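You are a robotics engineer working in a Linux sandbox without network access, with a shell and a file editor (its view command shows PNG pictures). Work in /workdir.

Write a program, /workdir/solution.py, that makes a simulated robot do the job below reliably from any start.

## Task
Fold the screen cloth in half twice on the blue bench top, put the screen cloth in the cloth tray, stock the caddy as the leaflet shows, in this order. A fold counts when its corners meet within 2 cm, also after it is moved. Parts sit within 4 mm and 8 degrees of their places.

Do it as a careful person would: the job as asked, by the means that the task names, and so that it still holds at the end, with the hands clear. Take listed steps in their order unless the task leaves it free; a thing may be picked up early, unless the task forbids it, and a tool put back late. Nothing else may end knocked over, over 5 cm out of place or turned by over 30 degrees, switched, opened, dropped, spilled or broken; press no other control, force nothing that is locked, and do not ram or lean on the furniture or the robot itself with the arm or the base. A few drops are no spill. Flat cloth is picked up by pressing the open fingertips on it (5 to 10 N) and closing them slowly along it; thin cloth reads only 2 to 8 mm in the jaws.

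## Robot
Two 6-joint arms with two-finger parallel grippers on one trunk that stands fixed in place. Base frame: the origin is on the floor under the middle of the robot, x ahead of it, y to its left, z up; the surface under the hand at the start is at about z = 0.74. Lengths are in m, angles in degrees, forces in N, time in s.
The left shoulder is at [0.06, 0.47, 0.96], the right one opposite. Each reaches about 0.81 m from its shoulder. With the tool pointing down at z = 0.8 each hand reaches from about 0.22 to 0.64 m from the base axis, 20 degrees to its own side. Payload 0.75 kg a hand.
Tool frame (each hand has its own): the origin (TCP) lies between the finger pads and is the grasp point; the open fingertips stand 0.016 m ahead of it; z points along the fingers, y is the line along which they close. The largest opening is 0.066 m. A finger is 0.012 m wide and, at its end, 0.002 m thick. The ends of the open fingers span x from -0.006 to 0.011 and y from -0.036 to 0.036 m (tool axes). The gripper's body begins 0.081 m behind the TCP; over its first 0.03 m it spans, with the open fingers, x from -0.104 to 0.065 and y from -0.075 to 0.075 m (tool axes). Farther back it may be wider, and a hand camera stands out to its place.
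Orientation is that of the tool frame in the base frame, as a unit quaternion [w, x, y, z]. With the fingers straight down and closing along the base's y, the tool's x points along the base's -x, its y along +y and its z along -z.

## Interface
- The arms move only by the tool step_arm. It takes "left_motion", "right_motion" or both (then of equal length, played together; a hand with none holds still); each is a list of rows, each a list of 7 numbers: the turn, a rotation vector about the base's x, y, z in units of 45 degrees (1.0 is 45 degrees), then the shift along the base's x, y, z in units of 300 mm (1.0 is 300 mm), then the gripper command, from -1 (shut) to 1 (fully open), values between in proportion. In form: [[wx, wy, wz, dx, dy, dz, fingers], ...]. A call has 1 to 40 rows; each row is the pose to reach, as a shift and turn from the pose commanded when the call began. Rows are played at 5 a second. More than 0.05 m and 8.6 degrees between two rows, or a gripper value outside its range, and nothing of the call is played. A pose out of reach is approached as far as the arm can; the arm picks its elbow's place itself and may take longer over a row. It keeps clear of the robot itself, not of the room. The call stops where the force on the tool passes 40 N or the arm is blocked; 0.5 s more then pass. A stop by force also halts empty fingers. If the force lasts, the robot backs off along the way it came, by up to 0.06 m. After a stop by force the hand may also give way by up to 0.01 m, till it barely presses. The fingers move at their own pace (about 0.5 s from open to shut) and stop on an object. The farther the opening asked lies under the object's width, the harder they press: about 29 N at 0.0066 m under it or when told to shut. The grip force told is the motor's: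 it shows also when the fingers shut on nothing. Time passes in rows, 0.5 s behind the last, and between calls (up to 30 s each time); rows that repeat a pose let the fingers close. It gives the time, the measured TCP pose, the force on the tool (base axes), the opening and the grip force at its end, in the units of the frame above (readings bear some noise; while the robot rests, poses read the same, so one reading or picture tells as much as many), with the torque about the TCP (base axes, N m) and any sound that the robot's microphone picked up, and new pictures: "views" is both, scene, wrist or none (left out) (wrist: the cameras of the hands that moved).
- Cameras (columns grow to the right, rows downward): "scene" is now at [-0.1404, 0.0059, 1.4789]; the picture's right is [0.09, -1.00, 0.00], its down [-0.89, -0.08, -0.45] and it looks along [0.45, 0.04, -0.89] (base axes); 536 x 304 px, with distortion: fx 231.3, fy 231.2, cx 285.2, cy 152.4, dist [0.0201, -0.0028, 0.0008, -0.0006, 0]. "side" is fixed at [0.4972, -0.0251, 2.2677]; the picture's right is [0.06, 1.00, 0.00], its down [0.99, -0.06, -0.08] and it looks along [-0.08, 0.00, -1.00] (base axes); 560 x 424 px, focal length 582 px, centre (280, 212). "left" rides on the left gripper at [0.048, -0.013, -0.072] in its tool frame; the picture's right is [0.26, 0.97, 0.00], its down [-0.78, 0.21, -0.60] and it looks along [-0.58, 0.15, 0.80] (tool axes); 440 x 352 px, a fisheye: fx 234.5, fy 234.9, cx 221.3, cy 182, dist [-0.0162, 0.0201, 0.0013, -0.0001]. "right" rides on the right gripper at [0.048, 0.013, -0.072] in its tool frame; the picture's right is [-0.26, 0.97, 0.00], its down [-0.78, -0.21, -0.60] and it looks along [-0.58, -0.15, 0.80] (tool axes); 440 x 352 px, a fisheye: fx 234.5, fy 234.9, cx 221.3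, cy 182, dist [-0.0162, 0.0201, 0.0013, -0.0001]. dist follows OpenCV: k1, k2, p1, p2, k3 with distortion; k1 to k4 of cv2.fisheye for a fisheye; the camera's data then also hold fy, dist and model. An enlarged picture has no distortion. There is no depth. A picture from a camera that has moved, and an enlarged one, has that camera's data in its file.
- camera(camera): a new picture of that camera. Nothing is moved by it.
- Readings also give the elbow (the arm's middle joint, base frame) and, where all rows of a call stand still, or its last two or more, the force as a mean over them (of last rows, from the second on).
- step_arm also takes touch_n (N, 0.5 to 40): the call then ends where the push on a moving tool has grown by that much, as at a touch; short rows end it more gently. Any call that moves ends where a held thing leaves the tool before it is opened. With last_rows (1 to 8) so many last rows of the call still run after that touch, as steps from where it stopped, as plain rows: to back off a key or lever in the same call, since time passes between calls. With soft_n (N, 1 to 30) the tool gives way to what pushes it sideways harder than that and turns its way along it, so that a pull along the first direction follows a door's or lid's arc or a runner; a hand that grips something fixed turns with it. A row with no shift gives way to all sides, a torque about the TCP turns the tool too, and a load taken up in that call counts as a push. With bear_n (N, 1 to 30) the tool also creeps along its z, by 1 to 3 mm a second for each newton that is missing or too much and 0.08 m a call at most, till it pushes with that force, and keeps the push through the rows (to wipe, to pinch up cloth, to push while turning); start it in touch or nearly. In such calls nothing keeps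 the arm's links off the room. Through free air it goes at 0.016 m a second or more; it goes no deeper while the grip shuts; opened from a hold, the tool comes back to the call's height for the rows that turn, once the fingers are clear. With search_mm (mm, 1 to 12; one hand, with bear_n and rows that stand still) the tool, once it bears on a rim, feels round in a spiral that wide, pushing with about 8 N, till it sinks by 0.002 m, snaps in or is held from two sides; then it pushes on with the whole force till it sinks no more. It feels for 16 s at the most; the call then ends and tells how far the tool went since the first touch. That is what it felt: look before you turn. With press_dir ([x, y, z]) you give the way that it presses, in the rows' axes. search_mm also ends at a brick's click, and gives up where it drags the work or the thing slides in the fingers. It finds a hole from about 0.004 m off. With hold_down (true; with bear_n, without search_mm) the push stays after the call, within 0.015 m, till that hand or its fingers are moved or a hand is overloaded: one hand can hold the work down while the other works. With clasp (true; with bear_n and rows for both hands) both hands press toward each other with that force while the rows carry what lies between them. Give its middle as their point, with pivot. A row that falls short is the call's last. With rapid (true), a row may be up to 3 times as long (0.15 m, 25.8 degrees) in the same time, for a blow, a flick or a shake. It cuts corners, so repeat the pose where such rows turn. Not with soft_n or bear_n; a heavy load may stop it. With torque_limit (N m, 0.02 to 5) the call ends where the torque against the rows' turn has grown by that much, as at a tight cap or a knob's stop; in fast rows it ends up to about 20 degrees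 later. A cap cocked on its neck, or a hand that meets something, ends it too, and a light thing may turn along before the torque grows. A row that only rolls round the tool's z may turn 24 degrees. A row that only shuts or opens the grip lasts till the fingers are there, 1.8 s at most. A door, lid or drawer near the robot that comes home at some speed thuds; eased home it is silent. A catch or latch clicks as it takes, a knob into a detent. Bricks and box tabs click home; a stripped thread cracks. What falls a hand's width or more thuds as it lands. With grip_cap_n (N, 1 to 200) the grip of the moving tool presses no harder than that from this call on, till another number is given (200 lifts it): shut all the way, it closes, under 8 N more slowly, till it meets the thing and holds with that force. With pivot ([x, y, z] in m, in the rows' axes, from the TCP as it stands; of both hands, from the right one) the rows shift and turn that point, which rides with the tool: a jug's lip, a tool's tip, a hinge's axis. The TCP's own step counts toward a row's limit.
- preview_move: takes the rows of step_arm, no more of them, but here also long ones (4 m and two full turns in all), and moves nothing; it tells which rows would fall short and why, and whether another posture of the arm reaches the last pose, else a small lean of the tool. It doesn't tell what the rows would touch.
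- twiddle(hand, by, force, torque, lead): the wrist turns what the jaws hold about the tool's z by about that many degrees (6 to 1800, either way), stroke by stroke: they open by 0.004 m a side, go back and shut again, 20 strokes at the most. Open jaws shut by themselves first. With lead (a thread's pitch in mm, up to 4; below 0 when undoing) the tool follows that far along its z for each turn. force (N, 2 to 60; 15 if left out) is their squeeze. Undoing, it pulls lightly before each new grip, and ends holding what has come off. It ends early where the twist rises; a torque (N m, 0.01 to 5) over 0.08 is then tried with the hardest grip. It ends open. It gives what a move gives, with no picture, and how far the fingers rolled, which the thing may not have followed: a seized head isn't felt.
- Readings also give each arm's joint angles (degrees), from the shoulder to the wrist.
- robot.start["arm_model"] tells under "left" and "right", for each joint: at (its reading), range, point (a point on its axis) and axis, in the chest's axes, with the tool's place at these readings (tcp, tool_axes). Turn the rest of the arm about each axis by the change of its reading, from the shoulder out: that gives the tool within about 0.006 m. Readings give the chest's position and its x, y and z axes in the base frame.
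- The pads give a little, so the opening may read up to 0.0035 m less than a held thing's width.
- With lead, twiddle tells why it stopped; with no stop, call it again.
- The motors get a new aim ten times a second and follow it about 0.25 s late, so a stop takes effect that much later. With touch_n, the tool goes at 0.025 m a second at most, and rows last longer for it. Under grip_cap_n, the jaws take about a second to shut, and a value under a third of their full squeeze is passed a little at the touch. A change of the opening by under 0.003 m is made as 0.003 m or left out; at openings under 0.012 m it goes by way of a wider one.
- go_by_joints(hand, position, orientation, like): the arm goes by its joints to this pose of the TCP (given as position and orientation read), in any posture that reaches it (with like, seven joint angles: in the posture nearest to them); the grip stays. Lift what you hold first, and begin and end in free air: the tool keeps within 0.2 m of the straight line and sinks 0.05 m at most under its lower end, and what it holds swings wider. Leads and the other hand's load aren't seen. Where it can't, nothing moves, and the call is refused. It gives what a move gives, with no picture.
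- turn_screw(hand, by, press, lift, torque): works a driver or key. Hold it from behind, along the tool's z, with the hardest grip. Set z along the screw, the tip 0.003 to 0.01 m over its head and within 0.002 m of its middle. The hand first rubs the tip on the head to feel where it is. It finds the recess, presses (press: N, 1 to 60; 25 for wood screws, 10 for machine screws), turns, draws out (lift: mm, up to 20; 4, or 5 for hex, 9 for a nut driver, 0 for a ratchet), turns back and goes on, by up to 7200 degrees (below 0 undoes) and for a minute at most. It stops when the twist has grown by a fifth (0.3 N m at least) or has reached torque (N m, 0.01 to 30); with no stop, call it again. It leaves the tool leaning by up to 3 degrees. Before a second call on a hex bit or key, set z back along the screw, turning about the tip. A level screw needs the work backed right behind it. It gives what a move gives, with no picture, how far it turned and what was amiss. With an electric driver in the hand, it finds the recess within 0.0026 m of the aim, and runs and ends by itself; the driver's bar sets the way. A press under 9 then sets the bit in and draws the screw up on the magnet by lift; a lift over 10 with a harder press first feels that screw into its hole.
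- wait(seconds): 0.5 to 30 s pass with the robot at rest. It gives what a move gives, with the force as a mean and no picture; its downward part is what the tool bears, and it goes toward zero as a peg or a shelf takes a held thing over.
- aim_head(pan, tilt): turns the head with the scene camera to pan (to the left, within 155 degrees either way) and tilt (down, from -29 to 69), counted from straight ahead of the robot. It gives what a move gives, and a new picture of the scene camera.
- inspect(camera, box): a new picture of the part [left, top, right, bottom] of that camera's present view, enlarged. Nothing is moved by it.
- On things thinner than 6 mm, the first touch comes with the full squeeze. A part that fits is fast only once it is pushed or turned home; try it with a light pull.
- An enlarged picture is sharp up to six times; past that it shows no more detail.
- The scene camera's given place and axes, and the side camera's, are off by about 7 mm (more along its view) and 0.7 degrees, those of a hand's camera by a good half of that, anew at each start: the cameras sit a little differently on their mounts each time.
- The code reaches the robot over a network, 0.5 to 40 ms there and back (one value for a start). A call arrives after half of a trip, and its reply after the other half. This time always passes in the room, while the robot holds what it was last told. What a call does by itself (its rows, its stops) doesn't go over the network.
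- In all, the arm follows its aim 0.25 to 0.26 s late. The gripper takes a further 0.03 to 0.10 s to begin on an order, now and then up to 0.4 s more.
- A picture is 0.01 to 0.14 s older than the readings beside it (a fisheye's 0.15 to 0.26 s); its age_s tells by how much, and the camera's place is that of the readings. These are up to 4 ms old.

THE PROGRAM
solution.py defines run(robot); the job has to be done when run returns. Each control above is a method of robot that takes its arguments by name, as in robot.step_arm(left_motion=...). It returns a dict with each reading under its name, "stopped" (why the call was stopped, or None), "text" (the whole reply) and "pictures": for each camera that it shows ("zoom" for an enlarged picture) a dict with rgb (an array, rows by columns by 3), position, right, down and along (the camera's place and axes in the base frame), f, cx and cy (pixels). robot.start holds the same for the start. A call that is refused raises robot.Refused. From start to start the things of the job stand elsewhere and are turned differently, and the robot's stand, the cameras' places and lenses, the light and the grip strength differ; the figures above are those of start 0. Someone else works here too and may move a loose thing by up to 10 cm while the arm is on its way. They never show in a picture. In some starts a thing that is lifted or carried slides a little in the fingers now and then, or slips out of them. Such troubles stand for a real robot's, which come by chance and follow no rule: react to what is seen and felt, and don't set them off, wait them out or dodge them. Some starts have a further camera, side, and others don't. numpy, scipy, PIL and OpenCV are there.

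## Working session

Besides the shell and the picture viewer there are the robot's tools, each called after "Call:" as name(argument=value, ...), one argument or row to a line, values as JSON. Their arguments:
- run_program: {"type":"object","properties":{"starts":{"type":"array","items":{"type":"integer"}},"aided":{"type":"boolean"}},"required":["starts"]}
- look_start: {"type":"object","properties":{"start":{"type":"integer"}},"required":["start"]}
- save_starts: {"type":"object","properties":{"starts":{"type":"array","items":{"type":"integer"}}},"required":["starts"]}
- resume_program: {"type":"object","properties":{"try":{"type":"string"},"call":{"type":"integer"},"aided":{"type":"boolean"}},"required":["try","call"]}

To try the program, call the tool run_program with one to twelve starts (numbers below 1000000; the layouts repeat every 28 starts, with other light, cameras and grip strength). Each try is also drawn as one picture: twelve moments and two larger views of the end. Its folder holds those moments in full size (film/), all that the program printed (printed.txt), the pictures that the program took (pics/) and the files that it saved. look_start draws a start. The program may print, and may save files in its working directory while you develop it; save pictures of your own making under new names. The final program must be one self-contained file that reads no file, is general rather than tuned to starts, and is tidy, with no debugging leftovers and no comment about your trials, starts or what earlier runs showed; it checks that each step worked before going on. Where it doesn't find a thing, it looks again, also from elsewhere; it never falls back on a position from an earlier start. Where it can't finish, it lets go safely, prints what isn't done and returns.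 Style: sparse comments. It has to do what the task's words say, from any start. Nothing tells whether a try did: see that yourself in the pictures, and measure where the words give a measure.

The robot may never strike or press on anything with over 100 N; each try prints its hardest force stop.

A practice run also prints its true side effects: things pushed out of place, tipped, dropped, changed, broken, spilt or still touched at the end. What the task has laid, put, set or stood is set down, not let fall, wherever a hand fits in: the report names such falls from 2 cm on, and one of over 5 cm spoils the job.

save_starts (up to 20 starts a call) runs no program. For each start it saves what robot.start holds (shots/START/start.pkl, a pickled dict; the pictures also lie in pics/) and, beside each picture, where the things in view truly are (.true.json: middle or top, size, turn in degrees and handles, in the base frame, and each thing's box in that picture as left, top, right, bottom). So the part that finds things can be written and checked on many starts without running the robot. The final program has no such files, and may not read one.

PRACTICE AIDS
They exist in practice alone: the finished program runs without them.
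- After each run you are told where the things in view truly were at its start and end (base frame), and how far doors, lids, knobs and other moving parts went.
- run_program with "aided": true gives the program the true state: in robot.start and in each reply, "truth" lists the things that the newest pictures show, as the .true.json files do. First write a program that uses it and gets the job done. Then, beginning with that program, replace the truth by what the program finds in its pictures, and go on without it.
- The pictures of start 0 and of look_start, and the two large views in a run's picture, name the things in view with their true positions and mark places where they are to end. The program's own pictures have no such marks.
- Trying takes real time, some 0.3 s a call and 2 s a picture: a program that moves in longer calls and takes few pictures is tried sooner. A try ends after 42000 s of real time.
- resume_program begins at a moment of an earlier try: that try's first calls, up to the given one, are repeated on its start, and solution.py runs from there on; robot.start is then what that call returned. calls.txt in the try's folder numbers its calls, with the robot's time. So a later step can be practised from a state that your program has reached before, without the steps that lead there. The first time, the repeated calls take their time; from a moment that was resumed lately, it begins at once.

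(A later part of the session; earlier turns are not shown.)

```bash
cd /workdir && wc -l src/*.py exp/{d_g,com3,com4,com5,e33,e34,e36,dbg,tru}.py && cat src/a_base.py src/b_rig.py
```

```text
  171 src/a_base.py
  296 src/b_rig.py
   53 src/c_room.py
  121 src/c_see.py
  230 src/c_things.py
  130 src/e_parts.py
  177 exp/d_g.py
   63 exp/com3.py
   30 exp/com4.py
   20 exp/com5.py
   20 exp/e33.py
   19 exp/e34.py
   15 exp/e36.py
   26 exp/dbg.py
    7 exp/tru.py
 1378 total
"""Fold the screen cloth twice, lay it in its tray and stock the cleaning caddy."""
import cv2
import numpy as np
from scipy.ndimage import gaussian_filter1d
from scipy.optimize import least_squares
from scipy.spatial import cKDTree
from scipy.spatial.transform import Rotation

HANDS = ("left", "right")
BENCH = 0.74
CLOTH_Z = BENCH + 0.001
CLOTH_SIDE = 0.30
TIP = 0.016
PAD_X = 0.003
FULL_GAP = 0.066
FRICTION = 4.5
STIFFNESS = 1300
UP = np.array([0.0, 0.0, 1.0])


class Failed(Exception):
    pass


def norm(v):
    return np.linalg.norm(v, axis=-1)


def unit(v):
    v = np.asarray(v, float)
    return v / (norm(v)[..., None] + 1e-12)


def left_of(v):
    return np.stack([-v[..., 1], v[..., 0]], -1)


def cross2(a, b):
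    return a[..., 0] * b[..., 1] - a[..., 1] * b[..., 0]


def bearing(v):
    return np.degrees(np.arctan2(v[..., 1], v[..., 0]))


def toward(degrees):
    return np.stack([np.cos(np.radians(degrees)), np.sin(np.radians(degrees))], -1)


def wrap(degrees):
    return (degrees + 180) % 360 - 180


def at(xy, z):
    xy = np.asarray(xy, float)[..., :2]
    return np.concatenate([xy, np.broadcast_to(z, xy.shape[:-1])[..., None]], -1)


def turn(v):
    return cv2.Rodrigues(np.asarray(v, float))[0]


def turn_of(R):
    return Rotation.from_matrix(R).as_rotvec()


def axes(pose):
    """A pose is x, y, z, heading of the tool's -x, tilt of the fingers toward it, roll."""
    h, t, r = np.radians(pose[3:6])
    return turn([0, 0, h]) @ turn([0, -t, 0]) @ turn([r, 0, 0]) @ np.diag([-1.0, 1.0, -1.0])


def pose_of(p, R):
    h, t, r = Rotation.from_matrix(R @ np.diag([-1.0, 1.0, -1.0])).as_euler("ZYX", degrees=True)
    return np.array([*p, h, -t, r])


def raised(pose, by):
    return np.asarray(pose, float) + [0, 0, by, 0, 0, 0]


def rigid_fit(a, b):
    """Angle in degrees and shift that lay the plane points a on b."""
    a0, b0 = a - a.mean(0), b - b.mean(0)
    angle = np.degrees(np.arctan2(cross2(a0, b0).sum(), (a0 * b0).sum()))
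    return angle, b.mean(0) - spun(a.mean(0), angle)


def spun(xy, degrees):
    xy, way = np.asarray(xy), toward(degrees)
    return xy[..., :1] * way + xy[..., 1:] * left_of(way)


class View:
    """A picture with its lens; p and R are the camera's calibrated place and axes."""

    def __init__(self, picture, owner):
        self.owner = owner
        self.rgb = np.asarray(picture["rgb"], np.float32)
        self.f = np.array([picture["f"], picture.get("fy", picture["f"])])
        self.centre = np.array([picture["cx"], picture["cy"]])
        self.lens, self.dist = picture.get("model"), picture.get("dist")
        R = Rotation.from_matrix(np.array([picture[k] for k in ("right", "down", "along")]).T).as_matrix()
        self.given = self.p, self.R = np.array(picture["position"], float), R
        self.size = np.array(self.rgb.shape[1::-1])
        self.likeness = {}

    def bend(self, d):
        x, y, z = d[..., 0], d[..., 1], d[..., 2]
        if self.lens == "fisheye":
            r = np.hypot(x, y) + 1e-12
            t = np.arctan2(r, z)
            return d[..., :2] * (t * np.polyval([*self.dist[::-1], 1], t * t) / r)[..., None]
        z = np.maximum(z, 1e-3)
        a, b = x / z, y / z
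        if self.dist is None:
            return np.stack([a, b], -1)
        k1, k2, p1, p2, k3 = self.dist
        r2 = np.minimum(a * a + b * b, 4)
        m = 1 + r2 * (k1 + r2 * (k2 + r2 * k3))
        return np.stack([a * m + 2 * p1 * a * b + p2 * (r2 + 2 * a * a),
                         b * m + 2 * p2 * a * b + p1 * (r2 + 2 * b * b)], -1)

    def pixel(self, points):
        return self.centre + self.f * self.bend((np.asarray(points) - self.p) @ self.R)

    def rays(self, pixels):
        want = (np.asarray(pixels, float) - self.centre) / self.f
        guess = want.copy()
        for _ in range(8):
            if self.lens == "fisheye":
                t = norm(guess)[..., None] + 1e-12
                d = np.concatenate([guess / t * np.sin(t), np.cos(t)], -1)
            else:
                d = at(guess, 1.0)
            guess += want - self.bend(d)
        return unit(d)

    def ground(self, pixels, z):
        return meet_level(self.p, self.R, self.rays(pixels), z)

    def shows(self, pixels, margin=2):
        return ((pixels >= margin) & (pixels < self.size - 1 - margin)).all(-1)


def meet_level(p, R, rays, z):
    d = rays @ R.T
    return p[:2] + d[..., :2] * ((z - p[2]) / np.minimum(d[..., 2], -1e-3))[..., None]


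def sample(image, pixels, outside=0.0):
    flat = np.asarray(pixels, np.float32).reshape(-1, 2)
    n = len(flat)
    grid = np.concatenate([flat, np.zeros((1024 - n % 1024, 2), np.float32)]).reshape(-1, 1024, 2)
    out = cv2.remap(image, grid, None, cv2.INTER_LINEAR, borderValue=(outside,) * 4)
    return out.reshape((-1,) + image.shape[2:])[:n].reshape(pixels.shape[:-1] + image.shape[2:])


def blur(image, sigma):
    return cv2.GaussianBlur(np.asarray(image, np.float32), (0, 0), sigma)


def disc(radius):
    return cv2.getStructuringElement(cv2.MORPH_ELLIPSE, (2 * radius + 1,) * 2)


def grown(mask, radius):
    change = cv2.dilate if radius > 0 else cv2.erode
    return change(mask.astype(np.uint8), disc(abs(radius))) > 0


class Arm:
    JOINTS = [0, 1, 3, 4, 5, 6]
    REACH = 0.592

    def __init__(self, start, hand):
        model, chest = start["arm_model"][hand], np.array(start["chest position"])
        self.home = np.radians(model["at"])[self.JOINTS]
        self.range = np.radians(model["range"])[self.JOINTS]
        self.points = np.array(model["point"])[self.JOINTS] + chest
        self.dirs = unit(np.array(model["axis"])[self.JOINTS])
        self.tcp = np.array(model["tcp"]) + chest
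        self.tool = Rotation.from_matrix(np.array(model["tool_axes"]).T).as_matrix()
        self.shoulder = self.points[1]
        self.hand_length = norm(self.tcp - self.points[4])
        self.slack = np.zeros(6)
        self.order = float(np.clip(start[hand + "_finger_gap"], 0, FULL_GAP))

    def chain(self, q):
        R, t, points, dirs = np.eye(3), np.zeros(3), [], []
        for point, axis, angle in zip(self.points, self.dirs, q - self.home):
            points.append(R @ point + t)
            dirs.append(R @ axis)
            Q = turn(dirs[-1] * angle)
            R, t = Q @ R, Q @ (t - points[-1]) + points[-1]
        return R @ self.tcp + t, R @ self.tool, np.array(points), np.array(dirs)

    def forward(self, q):
        return self.chain(q)[:2]

    def inverse(self, p, R, q, reach=REACH + 0.012):
        wrist = p - R[:, 2] * self.hand_length - self.shoulder
        p = p - unit(wrist) * max(0.0, norm(wrist) - reach)
        for _ in range(40):
            here, now, points, dirs = self.chain(q)
            miss = np.r_[p - here, turn_of(R @ now.T)]
            if np.abs(miss).max() < 2e-5:
                break
            J = np.c_[np.cross(dirs, here - points), dirs].T
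            step = np.linalg.solve(J.T @ J + 1e-6 * np.eye(6), J.T @ miss)
            q = q + step / max(1.0, np.abs(step).max() / 0.3)
        return q

    def play(self, q):
        """How far each joint's aim runs ahead of it; the shoulder's friction grows with the reach."""
        reach = norm(self.chain(q)[2][4, :2] - self.shoulder[:2])
        return np.radians([0.15, 0.3 + 1.6 * reach, 0.4, 0.12, 0.28, 0.1])

    def stretch(self, pose):
        return norm(pose[:3] - axes(pose)[:, 2] * self.hand_length - self.shoulder)

    def outward(self, xy):
        return bearing(np.asarray(xy)[..., :2] - self.shoulder[:2])

    def unwound(self, pose):
        """The same pose, its heading counted the way that the wrist can roll to it."""
        pose = np.array(pose, float)
        out = self.outward(pose)
        pose[3] = out + wrap(pose[3] - out)
        return pose


class Calibration:
    """Errors of the scene camera, the joints and the hand cameras, fitted to all that was seen."""
    SPAN = {"scene": slice(0, 6), "left": slice(6, 21), "right": slice(21, 36)}
    HAND_SPREAD = np.r_[[0.005] * 3, np.radians([0.4] * 3 + [1.5, 1, 1, 3, 3, 2]), [0.008] * 3]
    SPREAD = np.r_[[0.009] * 3, np.radians([0.7] * 3), HAND_SPREAD, HAND_SPREAD]

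    def __init__(self, arms):
        self.arms, self.x, self.terms = arms, np.zeros(36), []

    def joint_error(self, hand, x=None):
        x = (self.x if x is None else x)[self.SPAN[hand]]
        arm = self.arms[hand]
        return x[6:12], x[12:] + arm.tcp - arm.forward(arm.home + x[6:12])[0]

    def carried(self, hand, q, p, R, x=None):
        """Where something truly is that the readings at joints q put at p, R."""
        offset, shift = self.joint_error(hand, x)
        (a, A), (b, B) = self.arms[hand].forward(q), self.arms[hand].forward(q + offset)
        return B @ A.T @ (p - a) + b + shift, B @ A.T @ R

    def mounted(self, view, x):
        (p, R), error = view.given, x[self.SPAN[view.owner]]
        return p + R @ error[:3], R @ turn(error[3:6])

    def camera(self, view, x):
        p, R = self.mounted(view, x)
        return (p, R) if view.owner == "scene" else self.carried(view.owner, view.q, p, R, x)

    def place(self, view):
        view.p, view.R = self.camera(view, self.x)
        if view.owner != "scene":
            view.tool = self.carried(view.owner, view.q, *view.read_tool)
        return view

    def add_tips(self, view, tips, pixels):
        p, R = view.read_tool
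        points, rays = p + tips @ R.T, view.rays(pixels)

        def miss(x):
            c, C = self.mounted(view, x)
            return np.cross(unit((points - c) @ C), rays)[:, :2].ravel() / 0.004
        self.terms.append(((view.owner,), miss))

    def add_shared(self, view, pixels, scene, scene_pixels, z, spread, across=None):
        """Points on a level that both views show; with across, only that direction is known."""
        rays, scene_rays = view.rays(pixels), scene.rays(scene_pixels)

        def miss(x):
            d = meet_level(*self.camera(view, x), rays, z) - meet_level(*self.camera(scene, x), scene_rays, z)
            return (d.ravel() if across is None else (d * across).sum(1)) / spread
        self.terms.append(((view.owner, "scene"), miss))

    def add_pattern(self, view, pixels, pattern, z, spread):
        rays = view.rays(pixels)

        def miss(x):
            seen = meet_level(*self.camera(view, x), rays, z)
            angle, shift = rigid_fit(pattern, seen)
            return (spun(pattern, angle) + shift - seen).ravel() / spread
        self.terms.append(((view.owner,), miss))

    def add_touch(self, hand, q, tip, z):
        self.terms.append(((hand,), lambda x: (self.carried(hand, q, tip, np.eye(3), x)[0][2:] - z) / 0.0015))

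    def solve(self, rounds=4):
        for _ in range(rounds):
            H, g = np.eye(36), self.x / self.SPREAD
            for owners, miss in self.terms:
                r = miss(self.x)
                J = np.zeros((len(r), 36))
                for i in np.concatenate([np.arange(36)[self.SPAN[o]] for o in owners]):
                    x = self.x.copy()
                    x[i] += 1e-3 * self.SPREAD[i]
                    J[:, i] = (miss(x) - r) / 1e-3
                w = 1 / (1 + (r / 1.5) ** 2)
                H, g = H + J.T @ (J * w[:, None]), g + J.T @ (r * w)
            self.x = self.x - np.linalg.solve(H, g) * self.SPREAD


class Rig:
    """The robot in calibrated poses, with the play of its joints taken up."""

    def __init__(self, robot):
        self.robot, self.reading = robot, dict(robot.start)
        self.arms = {hand: Arm(robot.start, hand) for hand in HANDS}
        self.calibration = Calibration(self.arms)
        self.whole = View(robot.start["pictures"]["scene"], "scene")

    def note(self, reply):
        self.reading.update(reply)
        return reply

    def read_tool(self, hand):
        w, x, y, z = self.reading[hand + "_orientation"]
        return np.array(self.reading[hand + "_position"]), Rotation.from_quat([x, y, z, w]).as_matrix()

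    def joints(self, hand):
        rough = np.radians(self.reading[hand + "_joint angles"])[Arm.JOINTS]
        return self.arms[hand].inverse(*self.read_tool(hand), rough)

    def pose(self, hand):
        true = self.calibration.carried(hand, self.joints(hand), *self.read_tool(hand))
        return self.arms[hand].unwound(pose_of(*true))

    def gap(self, hand):
        return self.reading[hand + "_finger_gap"]

    def aim_head(self, pan, tilt):
        self.whole = View(self.note(self.robot.aim_head(pan=pan, tilt=tilt))["pictures"]["scene"], "scene")

    def scene(self):
        self.whole = View(self.robot.camera(camera="scene")["pictures"]["scene"], "scene")
        return self.calibration.place(self.whole)

    def zoom(self, points):
        """An enlarged scene picture that holds these points."""
        pixels = self.calibration.place(self.whole).pixel(np.reshape(points, (-1, 3)))
        size = self.whole.size
        half = size / 2 * np.clip(((np.ptp(pixels, axis=0) + 6) / size).max(), 1 / 6, 1)
        middle = np.clip((pixels.min(0) + pixels.max(0)) / 2, half, size - half)
        box = [int(v) for v in np.r_[middle - half, middle + half]]
        return self.calibration.place(View(self.robot.inspect(camera="scene", box=box)["pictures"]["zoom"], "scene"))

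    def wrist(self, hand, box=None):
        if box is None:
            view = View(self.robot.camera(camera=hand)["pictures"][hand], hand)
        else:
            view = View(self.robot.inspect(camera=hand, box=[int(v) for v in box])["pictures"]["zoom"], hand)
        view.q, view.read_tool, view.gap = self.joints(hand), self.read_tool(hand), self.gap(hand)
        return self.calibration.place(view)

    def move(self, paths, gaps=None, pace=0.03, rest=1, **options):
        """Leads each hand through its poses, all in step; False if the way was cut short."""
        paths = {h: np.array([self.pose(h)] + [self.arms[h].unwound(p) for p in np.reshape(path, (-1, 6))])
                 for h, path in paths.items()}
        length = np.max([np.maximum(norm(np.diff(p[:, :3], axis=0)) / pace, norm(np.diff(p[:, 3:], axis=0)) / 5.5)
                         for p in paths.values()], axis=0)
        marks = np.concatenate([k + np.linspace(0, 1, int(n) + 2)[1:] for k, n in enumerate(length)])
        marks = np.r_[marks, [marks[-1]] * rest]
        for hand, gap in (gaps or {}).items():
            self.arms[hand].order = gap
        for part in np.array_split(marks, (len(marks) + 39) // 40):
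            motions, aims = {}, {}
            for hand, path in paths.items():
                poses = np.array([np.interp(part, np.arange(len(path)), column) for column in path.T]).T
                motions[hand + "_motion"], aims[hand] = self.rows(hand, poses)
            reply = self.note(self.robot.step_arm(**motions, **options))
            for hand, aim in aims.items():
                arm, q = self.arms[hand], self.joints(hand)
                arm.slack = np.clip(aim - q, -arm.play(q), arm.play(q))
            if reply["stopped"]:
                return False
        return True

    def rows(self, hand, poses):
        arm, q, rows = self.arms[hand], self.joints(hand), []
        offset, shift = self.calibration.joint_error(hand)
        slack = arm.slack
        p0, R0 = arm.forward(q + slack)
        step = np.zeros(6)
        for pose in poses:
            q_next = arm.inverse(pose[:3] - shift, axes(pose), q + offset, Arm.REACH + 0.003) - offset
            play = arm.play(q_next)
            slack, q = np.clip(slack + 8 * (q_next - q), -play, play), q_next
            p, R = arm.forward(q + slack)
            want = np.r_[turn_of(R @ R0.T), p - p0]
            change = np.r_[turn_of(turn(want[:3]) @ turn(step[:3]).T), want[3:] - step[3:]]
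            change /= max(1.0, norm(change[:3]) / np.radians(8.4), norm(change[3:]) / 0.049)
            step = np.r_[turn_of(turn(change[:3]) @ turn(step[:3])), step[3:] + change[3:]]
            rows.append([*(step[:3] / (np.pi / 4)).tolist(), *(step[3:] / 0.3).tolist(), self.jaws(arm.order)])
        return rows, q + slack

    @staticmethod
    def jaws(gap):
        return float(np.clip(2 * gap / FULL_GAP - 1, -1, 1))

    def arrive(self, goals, gaps=None, drop=0.035, out=0.016):
        """Comes down to the poses aslant, so that no joint turns back and the last step is followed exactly."""
        away = {}
        for hand, goal in goals.items():
            way = toward(self.arms[hand].outward(goal))
            away[hand] = np.r_[out * (0.4 * left_of(way) - way), drop, 0, 0, 0]
        if not (self.move({hand: goal + away[hand] for hand, goal in goals.items()}, gaps)
                and self.move({hand: goal + 0.4 * away[hand] for hand, goal in goals.items()}, pace=0.012)):
            return False
        return self.push({hand: self.steps_to(hand, goal, 2) for hand, goal in goals.items()})

    def steps_to(self, hand, goal, count):
        pose = self.pose(hand)
        step = np.r_[np.degrees(turn_of(axes(goal) @ axes(pose).T)), goal[:3] - pose[:3]]
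        return [[*(step * min(1, k / count)), self.arms[hand].order] for k in range(1, count + 2)]

    def push(self, steps, **options):
        """Plain rows of turn (degrees), shift and opening, which keep whatever the hand bears on."""
        motions, aims = {}, {}
        for hand, rows in steps.items():
            arm, q, rows = self.arms[hand], self.joints(hand), np.reshape(rows, (-1, 7))
            motions[hand + "_motion"] = [[*(r[:3] / 45).tolist(), *(r[3:6] / 0.3).tolist(), self.jaws(r[6])] for r in rows]
            p, R = arm.forward(q + arm.slack)
            aims[hand] = arm.inverse(p + rows[-1, 3:6], turn(np.radians(rows[-1, :3])) @ R, q + arm.slack)
            arm.order = rows[-1, 6]
        stopped = self.note(self.robot.step_arm(**motions, **options))["stopped"]
        for hand, aim in aims.items():
            self.arms[hand].slack = (aim - self.joints(hand)) * ("force" not in (stopped or ""))
        return not stopped

    def press(self, goals, force=6.0):
        """Lowers the hands till they bear on what lies under them; True if all do."""
        falling = dict(goals)
        for _ in range(14):
            before, steps = {h: self.pose(h) for h in falling}, {}
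            for hand, goal in falling.items():
                missing = FRICTION + force - self.reading[hand + "_force"][2]
                step = np.clip(before[hand][2] - goal[2], 0, 0.012) + np.clip(missing / STIFFNESS, 0.001, 0.003)
                level = np.degrees(turn_of(axes(goal) @ axes(before[hand]).T)) * [0.5, 0.5, 0]
                steps[hand] = [*np.clip(level, -0.5, 0.5), 0, 0, -step, self.arms[hand].order]
            if not self.push(steps):
                return False
            for hand, row in steps.items():
                stalled = before[hand][2] - self.pose(hand)[2] < -0.6 * row[5]
                if stalled and self.reading[hand + "_force"][2] > FRICTION + force - 1:
                    del falling[hand]
            if not falling:
                return True
        return False

    def grip(self, gaps, rows=1, rest=0, **options):
        motions = {}
        for hand, gap in gaps.items():
            steps = np.r_[np.linspace(self.arms[hand].order, gap, rows + 1)[1:], [gap] * rest]
            motions[hand + "_motion"] = [[0.0] * 6 + [self.jaws(g)] for g in steps]
            self.arms[hand].order = gap
        return self.note(self.robot.step_arm(**motions, **options))
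```

```bash
cd /workdir && cat src/e_parts.py exp/com5.py exp/e36.py exp/dbg.py exp/tru.py
```

```text
HOLE_FLOOR = BENCH + 0.005
TRAVEL = BENCH + 0.148
GRIP = 16
TILTS, HEADINGS = np.meshgrid(np.arange(-15, 46, 5.0), np.arange(-160, 161, 10.0), indexing="ij")


def holding(part, foot, heading, tilt):
    return np.r_[foot + UP * part.hold - axes([0, 0, 0, heading, tilt, 0])[:, 0] * PAD_X, heading, tilt, 0]


def postures(arm, part, foot, play, solids):
    """The merit of each tilt and heading for holding a standing part: its clearance, less tolls."""
    angles = np.c_[arm.outward(foot) + HEADINGS.ravel(), -TILTS.ravel()]
    R = Rotation.from_euler("ZY", angles, degrees=True).as_matrix() * [-1, 1, -1]
    tcp = foot + UP * part.hold - R[..., 0] * PAD_X
    points = tcp[:, None] + hand_points("right", part.width(part.hold - 0.008) + play) @ R.transpose(0, 2, 1)
    room = np.full(len(R), 0.012)
    for solid in solids + [Solid((0, 0), BENCH, (9, 9)), Solid(arm.shoulder, 1.1, radius=0.1)]:
        if solid.distance(at(foot, BENCH)) < 0.16:
            room = np.minimum(room, solid.distance(points).min(1))
    wrist = tcp - R[..., 2] * arm.hand_length - arm.shoulder
    far = np.maximum(norm(wrist), norm(wrist + UP * 0.11)) - (Arm.REACH - 0.004)
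    near = 0.17 - norm(wrist[:, :2])
    droop = np.arctan2(wrist[:, 2], norm(wrist[:, :2])) - np.arccos(np.minimum(norm(wrist) / 0.605, 1))
    straight = (at(unit(wrist[:, :2]) * np.cos(droop)[:, None], np.sin(droop)) * R[..., 2]).sum(1) - 0.93
    toll = 2 * np.maximum(0, np.max([far, near, 0.3 * straight], axis=0)).reshape(TILTS.shape)
    return room.reshape(TILTS.shape) - toll - 3e-6 * TILTS ** 2 - 1.2e-7 * HEADINGS ** 2


def plan_move(arm, part, start, goal, solids):
    """Poses for taking a part at one foot point and leaving it at another, and the worse of their merits."""
    merits = postures(arm, part, start, 0.018, solids), postures(arm, part, goal, 0.008, solids)
    best = [merit.max(1) for merit in merits]
    row = (np.minimum(*best) + 0.3 * sum(best)).argmax()
    poses = [holding(part, foot, arm.outward(foot) + HEADINGS[row, merit[row].argmax()], TILTS[row, 0])
             for foot, merit in zip((start, goal), merits)]
    return *poses, np.minimum(*best)[row]


def tool_of(rig):
    pose = rig.pose("right")
    return pose[:3], axes(pose)


def travel(rig, goal, height, gap=None):
    """Leads the right hand straight up to a height, and along it till it is over a pose."""
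    here = rig.pose("right")
    return rig.move({"right": [raised(pose, max(0, height - pose[2])) for pose in (here, goal)]},
                    None if gap is None else {"right": gap}, rest=2)


def see_standing(rig, part, near, reach):
    """The foot of a standing part as the hand camera sees it near a place; None if it is not there."""
    view = rig.wrist("right")
    xy, sure = find_standing(part, [view], near[:2] - reach, near[:2] + reach)
    foot, _, share = fit_part(part, view, at(xy, BENCH), UP, np.diag([0.004, 0.004, 0.002]), [], (0.005, 0.0025, 0.0015))
    note("stand", part.name, (foot - near) * 1000, sure, share)
    return foot if sure > 0.4 else None


def pick(rig, part, foot, pose):
    """Takes a standing part; gives its foot and axis in the tool's frame, or None."""
    gap = part.width(part.hold - 0.008) + 0.018
    travel(rig, pose, TRAVEL, gap)
    foot = see_standing(rig, part, foot, 0.03)
    if foot is None:
        return None
    goal = holding(part, foot, *pose[3:5])
    rig.move({"right": [raised(goal, TRAVEL - goal[2] - 0.008), raised(goal, 0.016)]}, pace=0.015)
    rig.move({"right": goal}, pace=0.008)
    view = rig.wrist("right")
    foot, _, share = fit_part(part, view, foot, UP, np.diag([0.003, 0.003, 0.002]), [], (0.005, 0.0025, 0.0015))
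    note("down", (holding(part, foot, *pose[3:5]) - rig.pose("right")) * [1000, 1000, 1000, 1, 1, 1], share)
    p, R = tool_of(rig)
    rig.grip({"right": 0.0}, rows=3, rest=2, grip_cap_n=GRIP)
    note("gap", rig.gap("right"), rig.reading["right_grip_force"])
    return (foot - p) @ R * [1, 0, 1], R[2] * [1, 0, 1]


def see_held(part, view, held):
    p, R = view.tool
    foot, axis, share = fit_part(part, view, p + R @ held[0], R @ unit(held[1]), R.T * [[0.003], [0.0015], [0.002]],
                                 R.T[:2] * np.radians([[1.0], [3.0]]), (0.005, 0.0025, 0.0012))
    return ((foot - p) @ R, axis @ R), share


def upright_at(rig, held, foot, like):
    """The pose, near another, in which the held part stands upright on a point."""
    R = axes(like)
    lean = np.cross(R @ held[1], UP)
    R = turn(lean * np.clip(2 - np.radians(3) / (norm(lean) + 1e-9), 0, 1)) @ R
    return pose_of(foot - R @ held[0], R)


def insert(rig, part, held, caddy, pose):
    index = PARTS.index(part)
    way = toward(rig.arms["right"].outward(pose))
    slant = at(0.12 * left_of(way) - 0.25 * way, 1.0)
    travel(rig, pose + np.r_[slant * 0.03, 0, 0, 0], BENCH + 0.125 + part.hold)
    for k, height in enumerate((0.03, 0.012, 0.0, None)):
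        view = rig.wrist("right")
        held, share = see_held(part, view, held)
        holes, shares = fit_caddy(view, caddy, (0.006, 0.003, 0.0015))
        p, R = view.tool
        off = p + R @ held[0] - holes[index]
        note("over", np.r_[spun(off[:2] - slant[:2] * (0.03, 0.03, 0.012, 0)[k], -bearing(way)), off[2]] * 1000, held[0] * 1000, np.degrees(R @ held[1])[:2], share, (shares * 9.9).astype(int), (holes[index, 2] - CADDY_TOP) * 1000)
        angle, shift = rigid_fit(np.array([other.hole for other in PARTS]), holes[:, :2])
        caddy = np.r_[shift, angle]
        if height is not None:
            goal = upright_at(rig, held, holes[index] + UP * 0.003 + slant * height, pose)
            rig.move({"right": [raised(goal, max(0, rig.pose("right")[2] - goal[2] - 0.02)), goal][k > 0:]}, pace=(0.015, 0.008, 0.005)[k])
    goal = upright_at(rig, held, holes[index] - UP * 0.007, pose)
    rig.move({"right": goal}, pace=0.004)
    note("in", (rig.pose("right") - goal)[:3] * 1000, rig.reading["right_force"])
    rig.wrist("right")
    if rig.pose("right")[2] - goal[2] > 0.004:
        rig.grip({"right": 0.0}, rows=3, bear_n=6, search_mm=5, press_dir=[0, 0, -1])
        rig.arms["right"].slack = np.zeros(6)
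        note("search", (rig.pose("right") - goal)[:3] * 1000)
    rig.move({"right": raised(goal, -0.019)}, pace=0.006)
    note("seat", (rig.pose("right") - goal)[:3] * 1000, rig.reading["right_force"])
    view = rig.wrist("right")
    held, share = see_held(part, view, held)
    holes, shares = fit_caddy(view, caddy, (0.003, 0.0015))
    note("seated", (view.tool[0] + view.tool[1] @ held[0] - holes[index]) * 1000, share)
    rig.grip({"right": part.width(part.hold - 0.008) + 0.008}, rows=2, rest=1, grip_cap_n=200)
    rig.move({"right": raised(rig.pose("right"), TRAVEL - rig.pose("right")[2])}, pace=0.015)
    return caddy
def note(*a): log('N',*[('%.2f'%x if isinstance(x,float) else np.round(x,1) if isinstance(x,np.ndarray) else x) for x in a])
TAG=['x']; _w=Rig.wrist; CNT=[0]
def _wr(self,h,box=None):
    v=_w(self,h,box)
    if TAG[0]!='x': CNT[0]+=1; keep(self,'%s_%02d'%(TAG[0],CNT[0]),v)
    return v
Rig.wrist=_wr
def keep(rig,tag,v,**k):
    cv2.imwrite('s_%s.png'%tag,v.rgb[...,::-1].astype(np.uint8)); d=dict(v.__dict__); d['rgb']=v.rgb.astype(np.uint8); d['likeness']={}
    pickle.dump(dict(view=d,truth=dict(rig.robot.T),**k),open('k_%s.pkl'%tag,'wb'))
def prep_right(rig):
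    rig.move(PARK,{h:FULL_GAP for h in HANDS},pace=0.04); rig.aim_head(0,50)
    c=np.array(rig.robot.T0['screen cloth']['centre'][:2]); scene=rig.zoom(box(c,0.19))
    h,s='right',-1
    a=rig.arms[h]; V=[]
    for i,(dx,dy,z,tw,tilt,roll) in enumerate(((-0.01,0.19,0.92,-10,0,0),(-0.12,0.16,0.99,-25,10,8),(-0.13,0.1,0.91,30,0,-8),(-0.19,-0.04,0.96,-15,12,0))):
        xy=np.array([max(0.27,c[0]+dx),c[1]+s*dy]); d=xy-a.shoulder[:2]; xy=a.shoulder[:2]+unit(d)*min(norm(d),0.55)
        rig.move({h:np.array([*xy,z,bearing(c-xy)+s*tw,tilt,s*roll])},rest=3,pace=0.04); V.append(rig.wrist(h))
    rig.calibration.add_tips(V[-1],*find_tips(V))
    log(h,[match_rim(rig,v,scene) for v in V]); rig.move({h:[raised(rig.pose(h),0.06),PARK[h]]},pace=0.04)
def run(robot):
    rig=Rig(Spy(robot)); prep_right(rig); T=rig.robot.T; arm=rig.arms['right']
    rig.scene(); v=rig.zoom(at([[0.17,0.05],[0.17,-0.62],[0.7,0.05],[0.7,-0.62]],0.78))
    rig.move({'right':np.array([0.27,-0.3,1.0,0,-5,0])},rest=3,pace=0.04); W=[v,rig.wrist('right')]
    caddy,_=find_caddy(W,np.array([0.25,-0.66]),[0.76,0.14]); P={}
    for p in PARTS: P[p]=find_standing(p,W,[0.17,-0.66],[0.7,0.1])[0]
    for i,p in enumerate(PARTS):
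        TAG[0]='p%d'%i; CNT[0]=0
        S=[TRUNK,Solid(caddy[:2],CADDY_TOP,(.24,.125),0,caddy[2])]+[x for q in PARTS if q is not p for x in q.solids(P[q])]
        hole=caddy[:2]+spun(p.hole,caddy[2]); a,b,m=plan_move(arm,p,at(P[p],BENCH),at(hole,HOLE_FLOOR),S); note('---',p.name,a[3:5],b[3])
        held=pick(rig,p,at(P[p],BENCH),a)
        if held is None: continue
        caddy=insert(rig,p,held,caddy,b); P[p]=hole; rig.wrist('right')
        t=T[p.name]; C=T['cleaning caddy']; log('T',p.name,((t['centre'][:2]-spun(p.hole,C['yaw'])-C['centre'][:2])*1000).round(),t['tilt'],t['foot_top_z'][0])
    rig.move(PARK,pace=0.04)
import os,time,pickle
np.set_printoptions(precision=4,suppress=True,linewidth=200)
_LOG=open('log.txt','w',buffering=1)
def log(*a): print(*a,file=_LOG)
START=int(os.getcwd().split('start')[-1].split('_')[0]); K=START//28
class Spy:
    def __init__(s,rb): s.rb=rb; s.start=rb.start; s.Refused=rb.Refused; s.T={t['name']:t for t in rb.start.get('truth',[])}; s.T0=dict(s.T); s.n=0
    def __getattr__(s,n):
        def f(**k):
            r=getattr(s.rb,n)(**k); s.n+=1
            for t in r.get('truth',[]) or []: s.T[t['name']]=t
            if r.get('stopped'): log('STOP call',s.n,r['stopped'])
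            elif n=='step_arm' and any(w in r['text'] for w in('short','reach','could not','limit')): log('SHORT call',s.n,[l[max(0,max(l.find(w) for w in('short','reach','limit'))-100):][:200] for l in r['text'].split('\n') if any(w in l for w in('short','reach','could not','limit'))][0][-200:])
            return r
        return f
def st(rig,tag,*hs):
    for h in hs or HANDS: log(tag,'#',rig.robot.n,h,rig.pose(h).round(3),'gap',rig.gap(h),'F',rig.reading[h+'_force'],rig.reading[h+'_grip_force'])
def tc(rig): return np.array(rig.robot.T['screen cloth']['own_corners'])

_push=Rig.push
def _p(self,steps,**k):
    r=_push(self,steps,**k)
    for h,p in steps.items():
        if np.size(p)==7: log('  step',h,'%.1f got %.1f roll %.1f'%(np.ravel(p)[5]*1000,(self.pose(h)[2]-0.74)*1000,self.pose(h)[5]),self.reading[h+'_force'])
    return r
Rig.push=_p
def true_solids(T,D=0):
    P={'solvent bottle':[(75,19),(93,10),(106,5)],'screen spray':[(80,16),(93,11),(108,7)],'air blower':[(52,22),(66,17),(108,7)]}
    S=[Solid(np.array(t['centre'][:2])+D,0.74+z/1000,radius=r/1000) for n,t in T.items() if n.split()[-1] in('bottle','spray','tube','blower','brush','torch','tub') for z,r in P.get(n,[(t['size'][2]*1000,t['size'][0]*500)])]
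    t=T['cleaning caddy']; S.append(Solid(np.array(t['centre'][:2])+D,0.769,t['size'][:2],0,t['yaw']))
    b=np.array(T['blue bench top']['top'][:2]); t=T.get('cloth tray inside',{'top':b+[-.15,.335],'yaw':0})
    S.append(Solid(np.array(t['top'][:2])+D,0.765,(.22,.22),0,t['yaw']))
    return S+[TRUNK], b[0]-0.345
```

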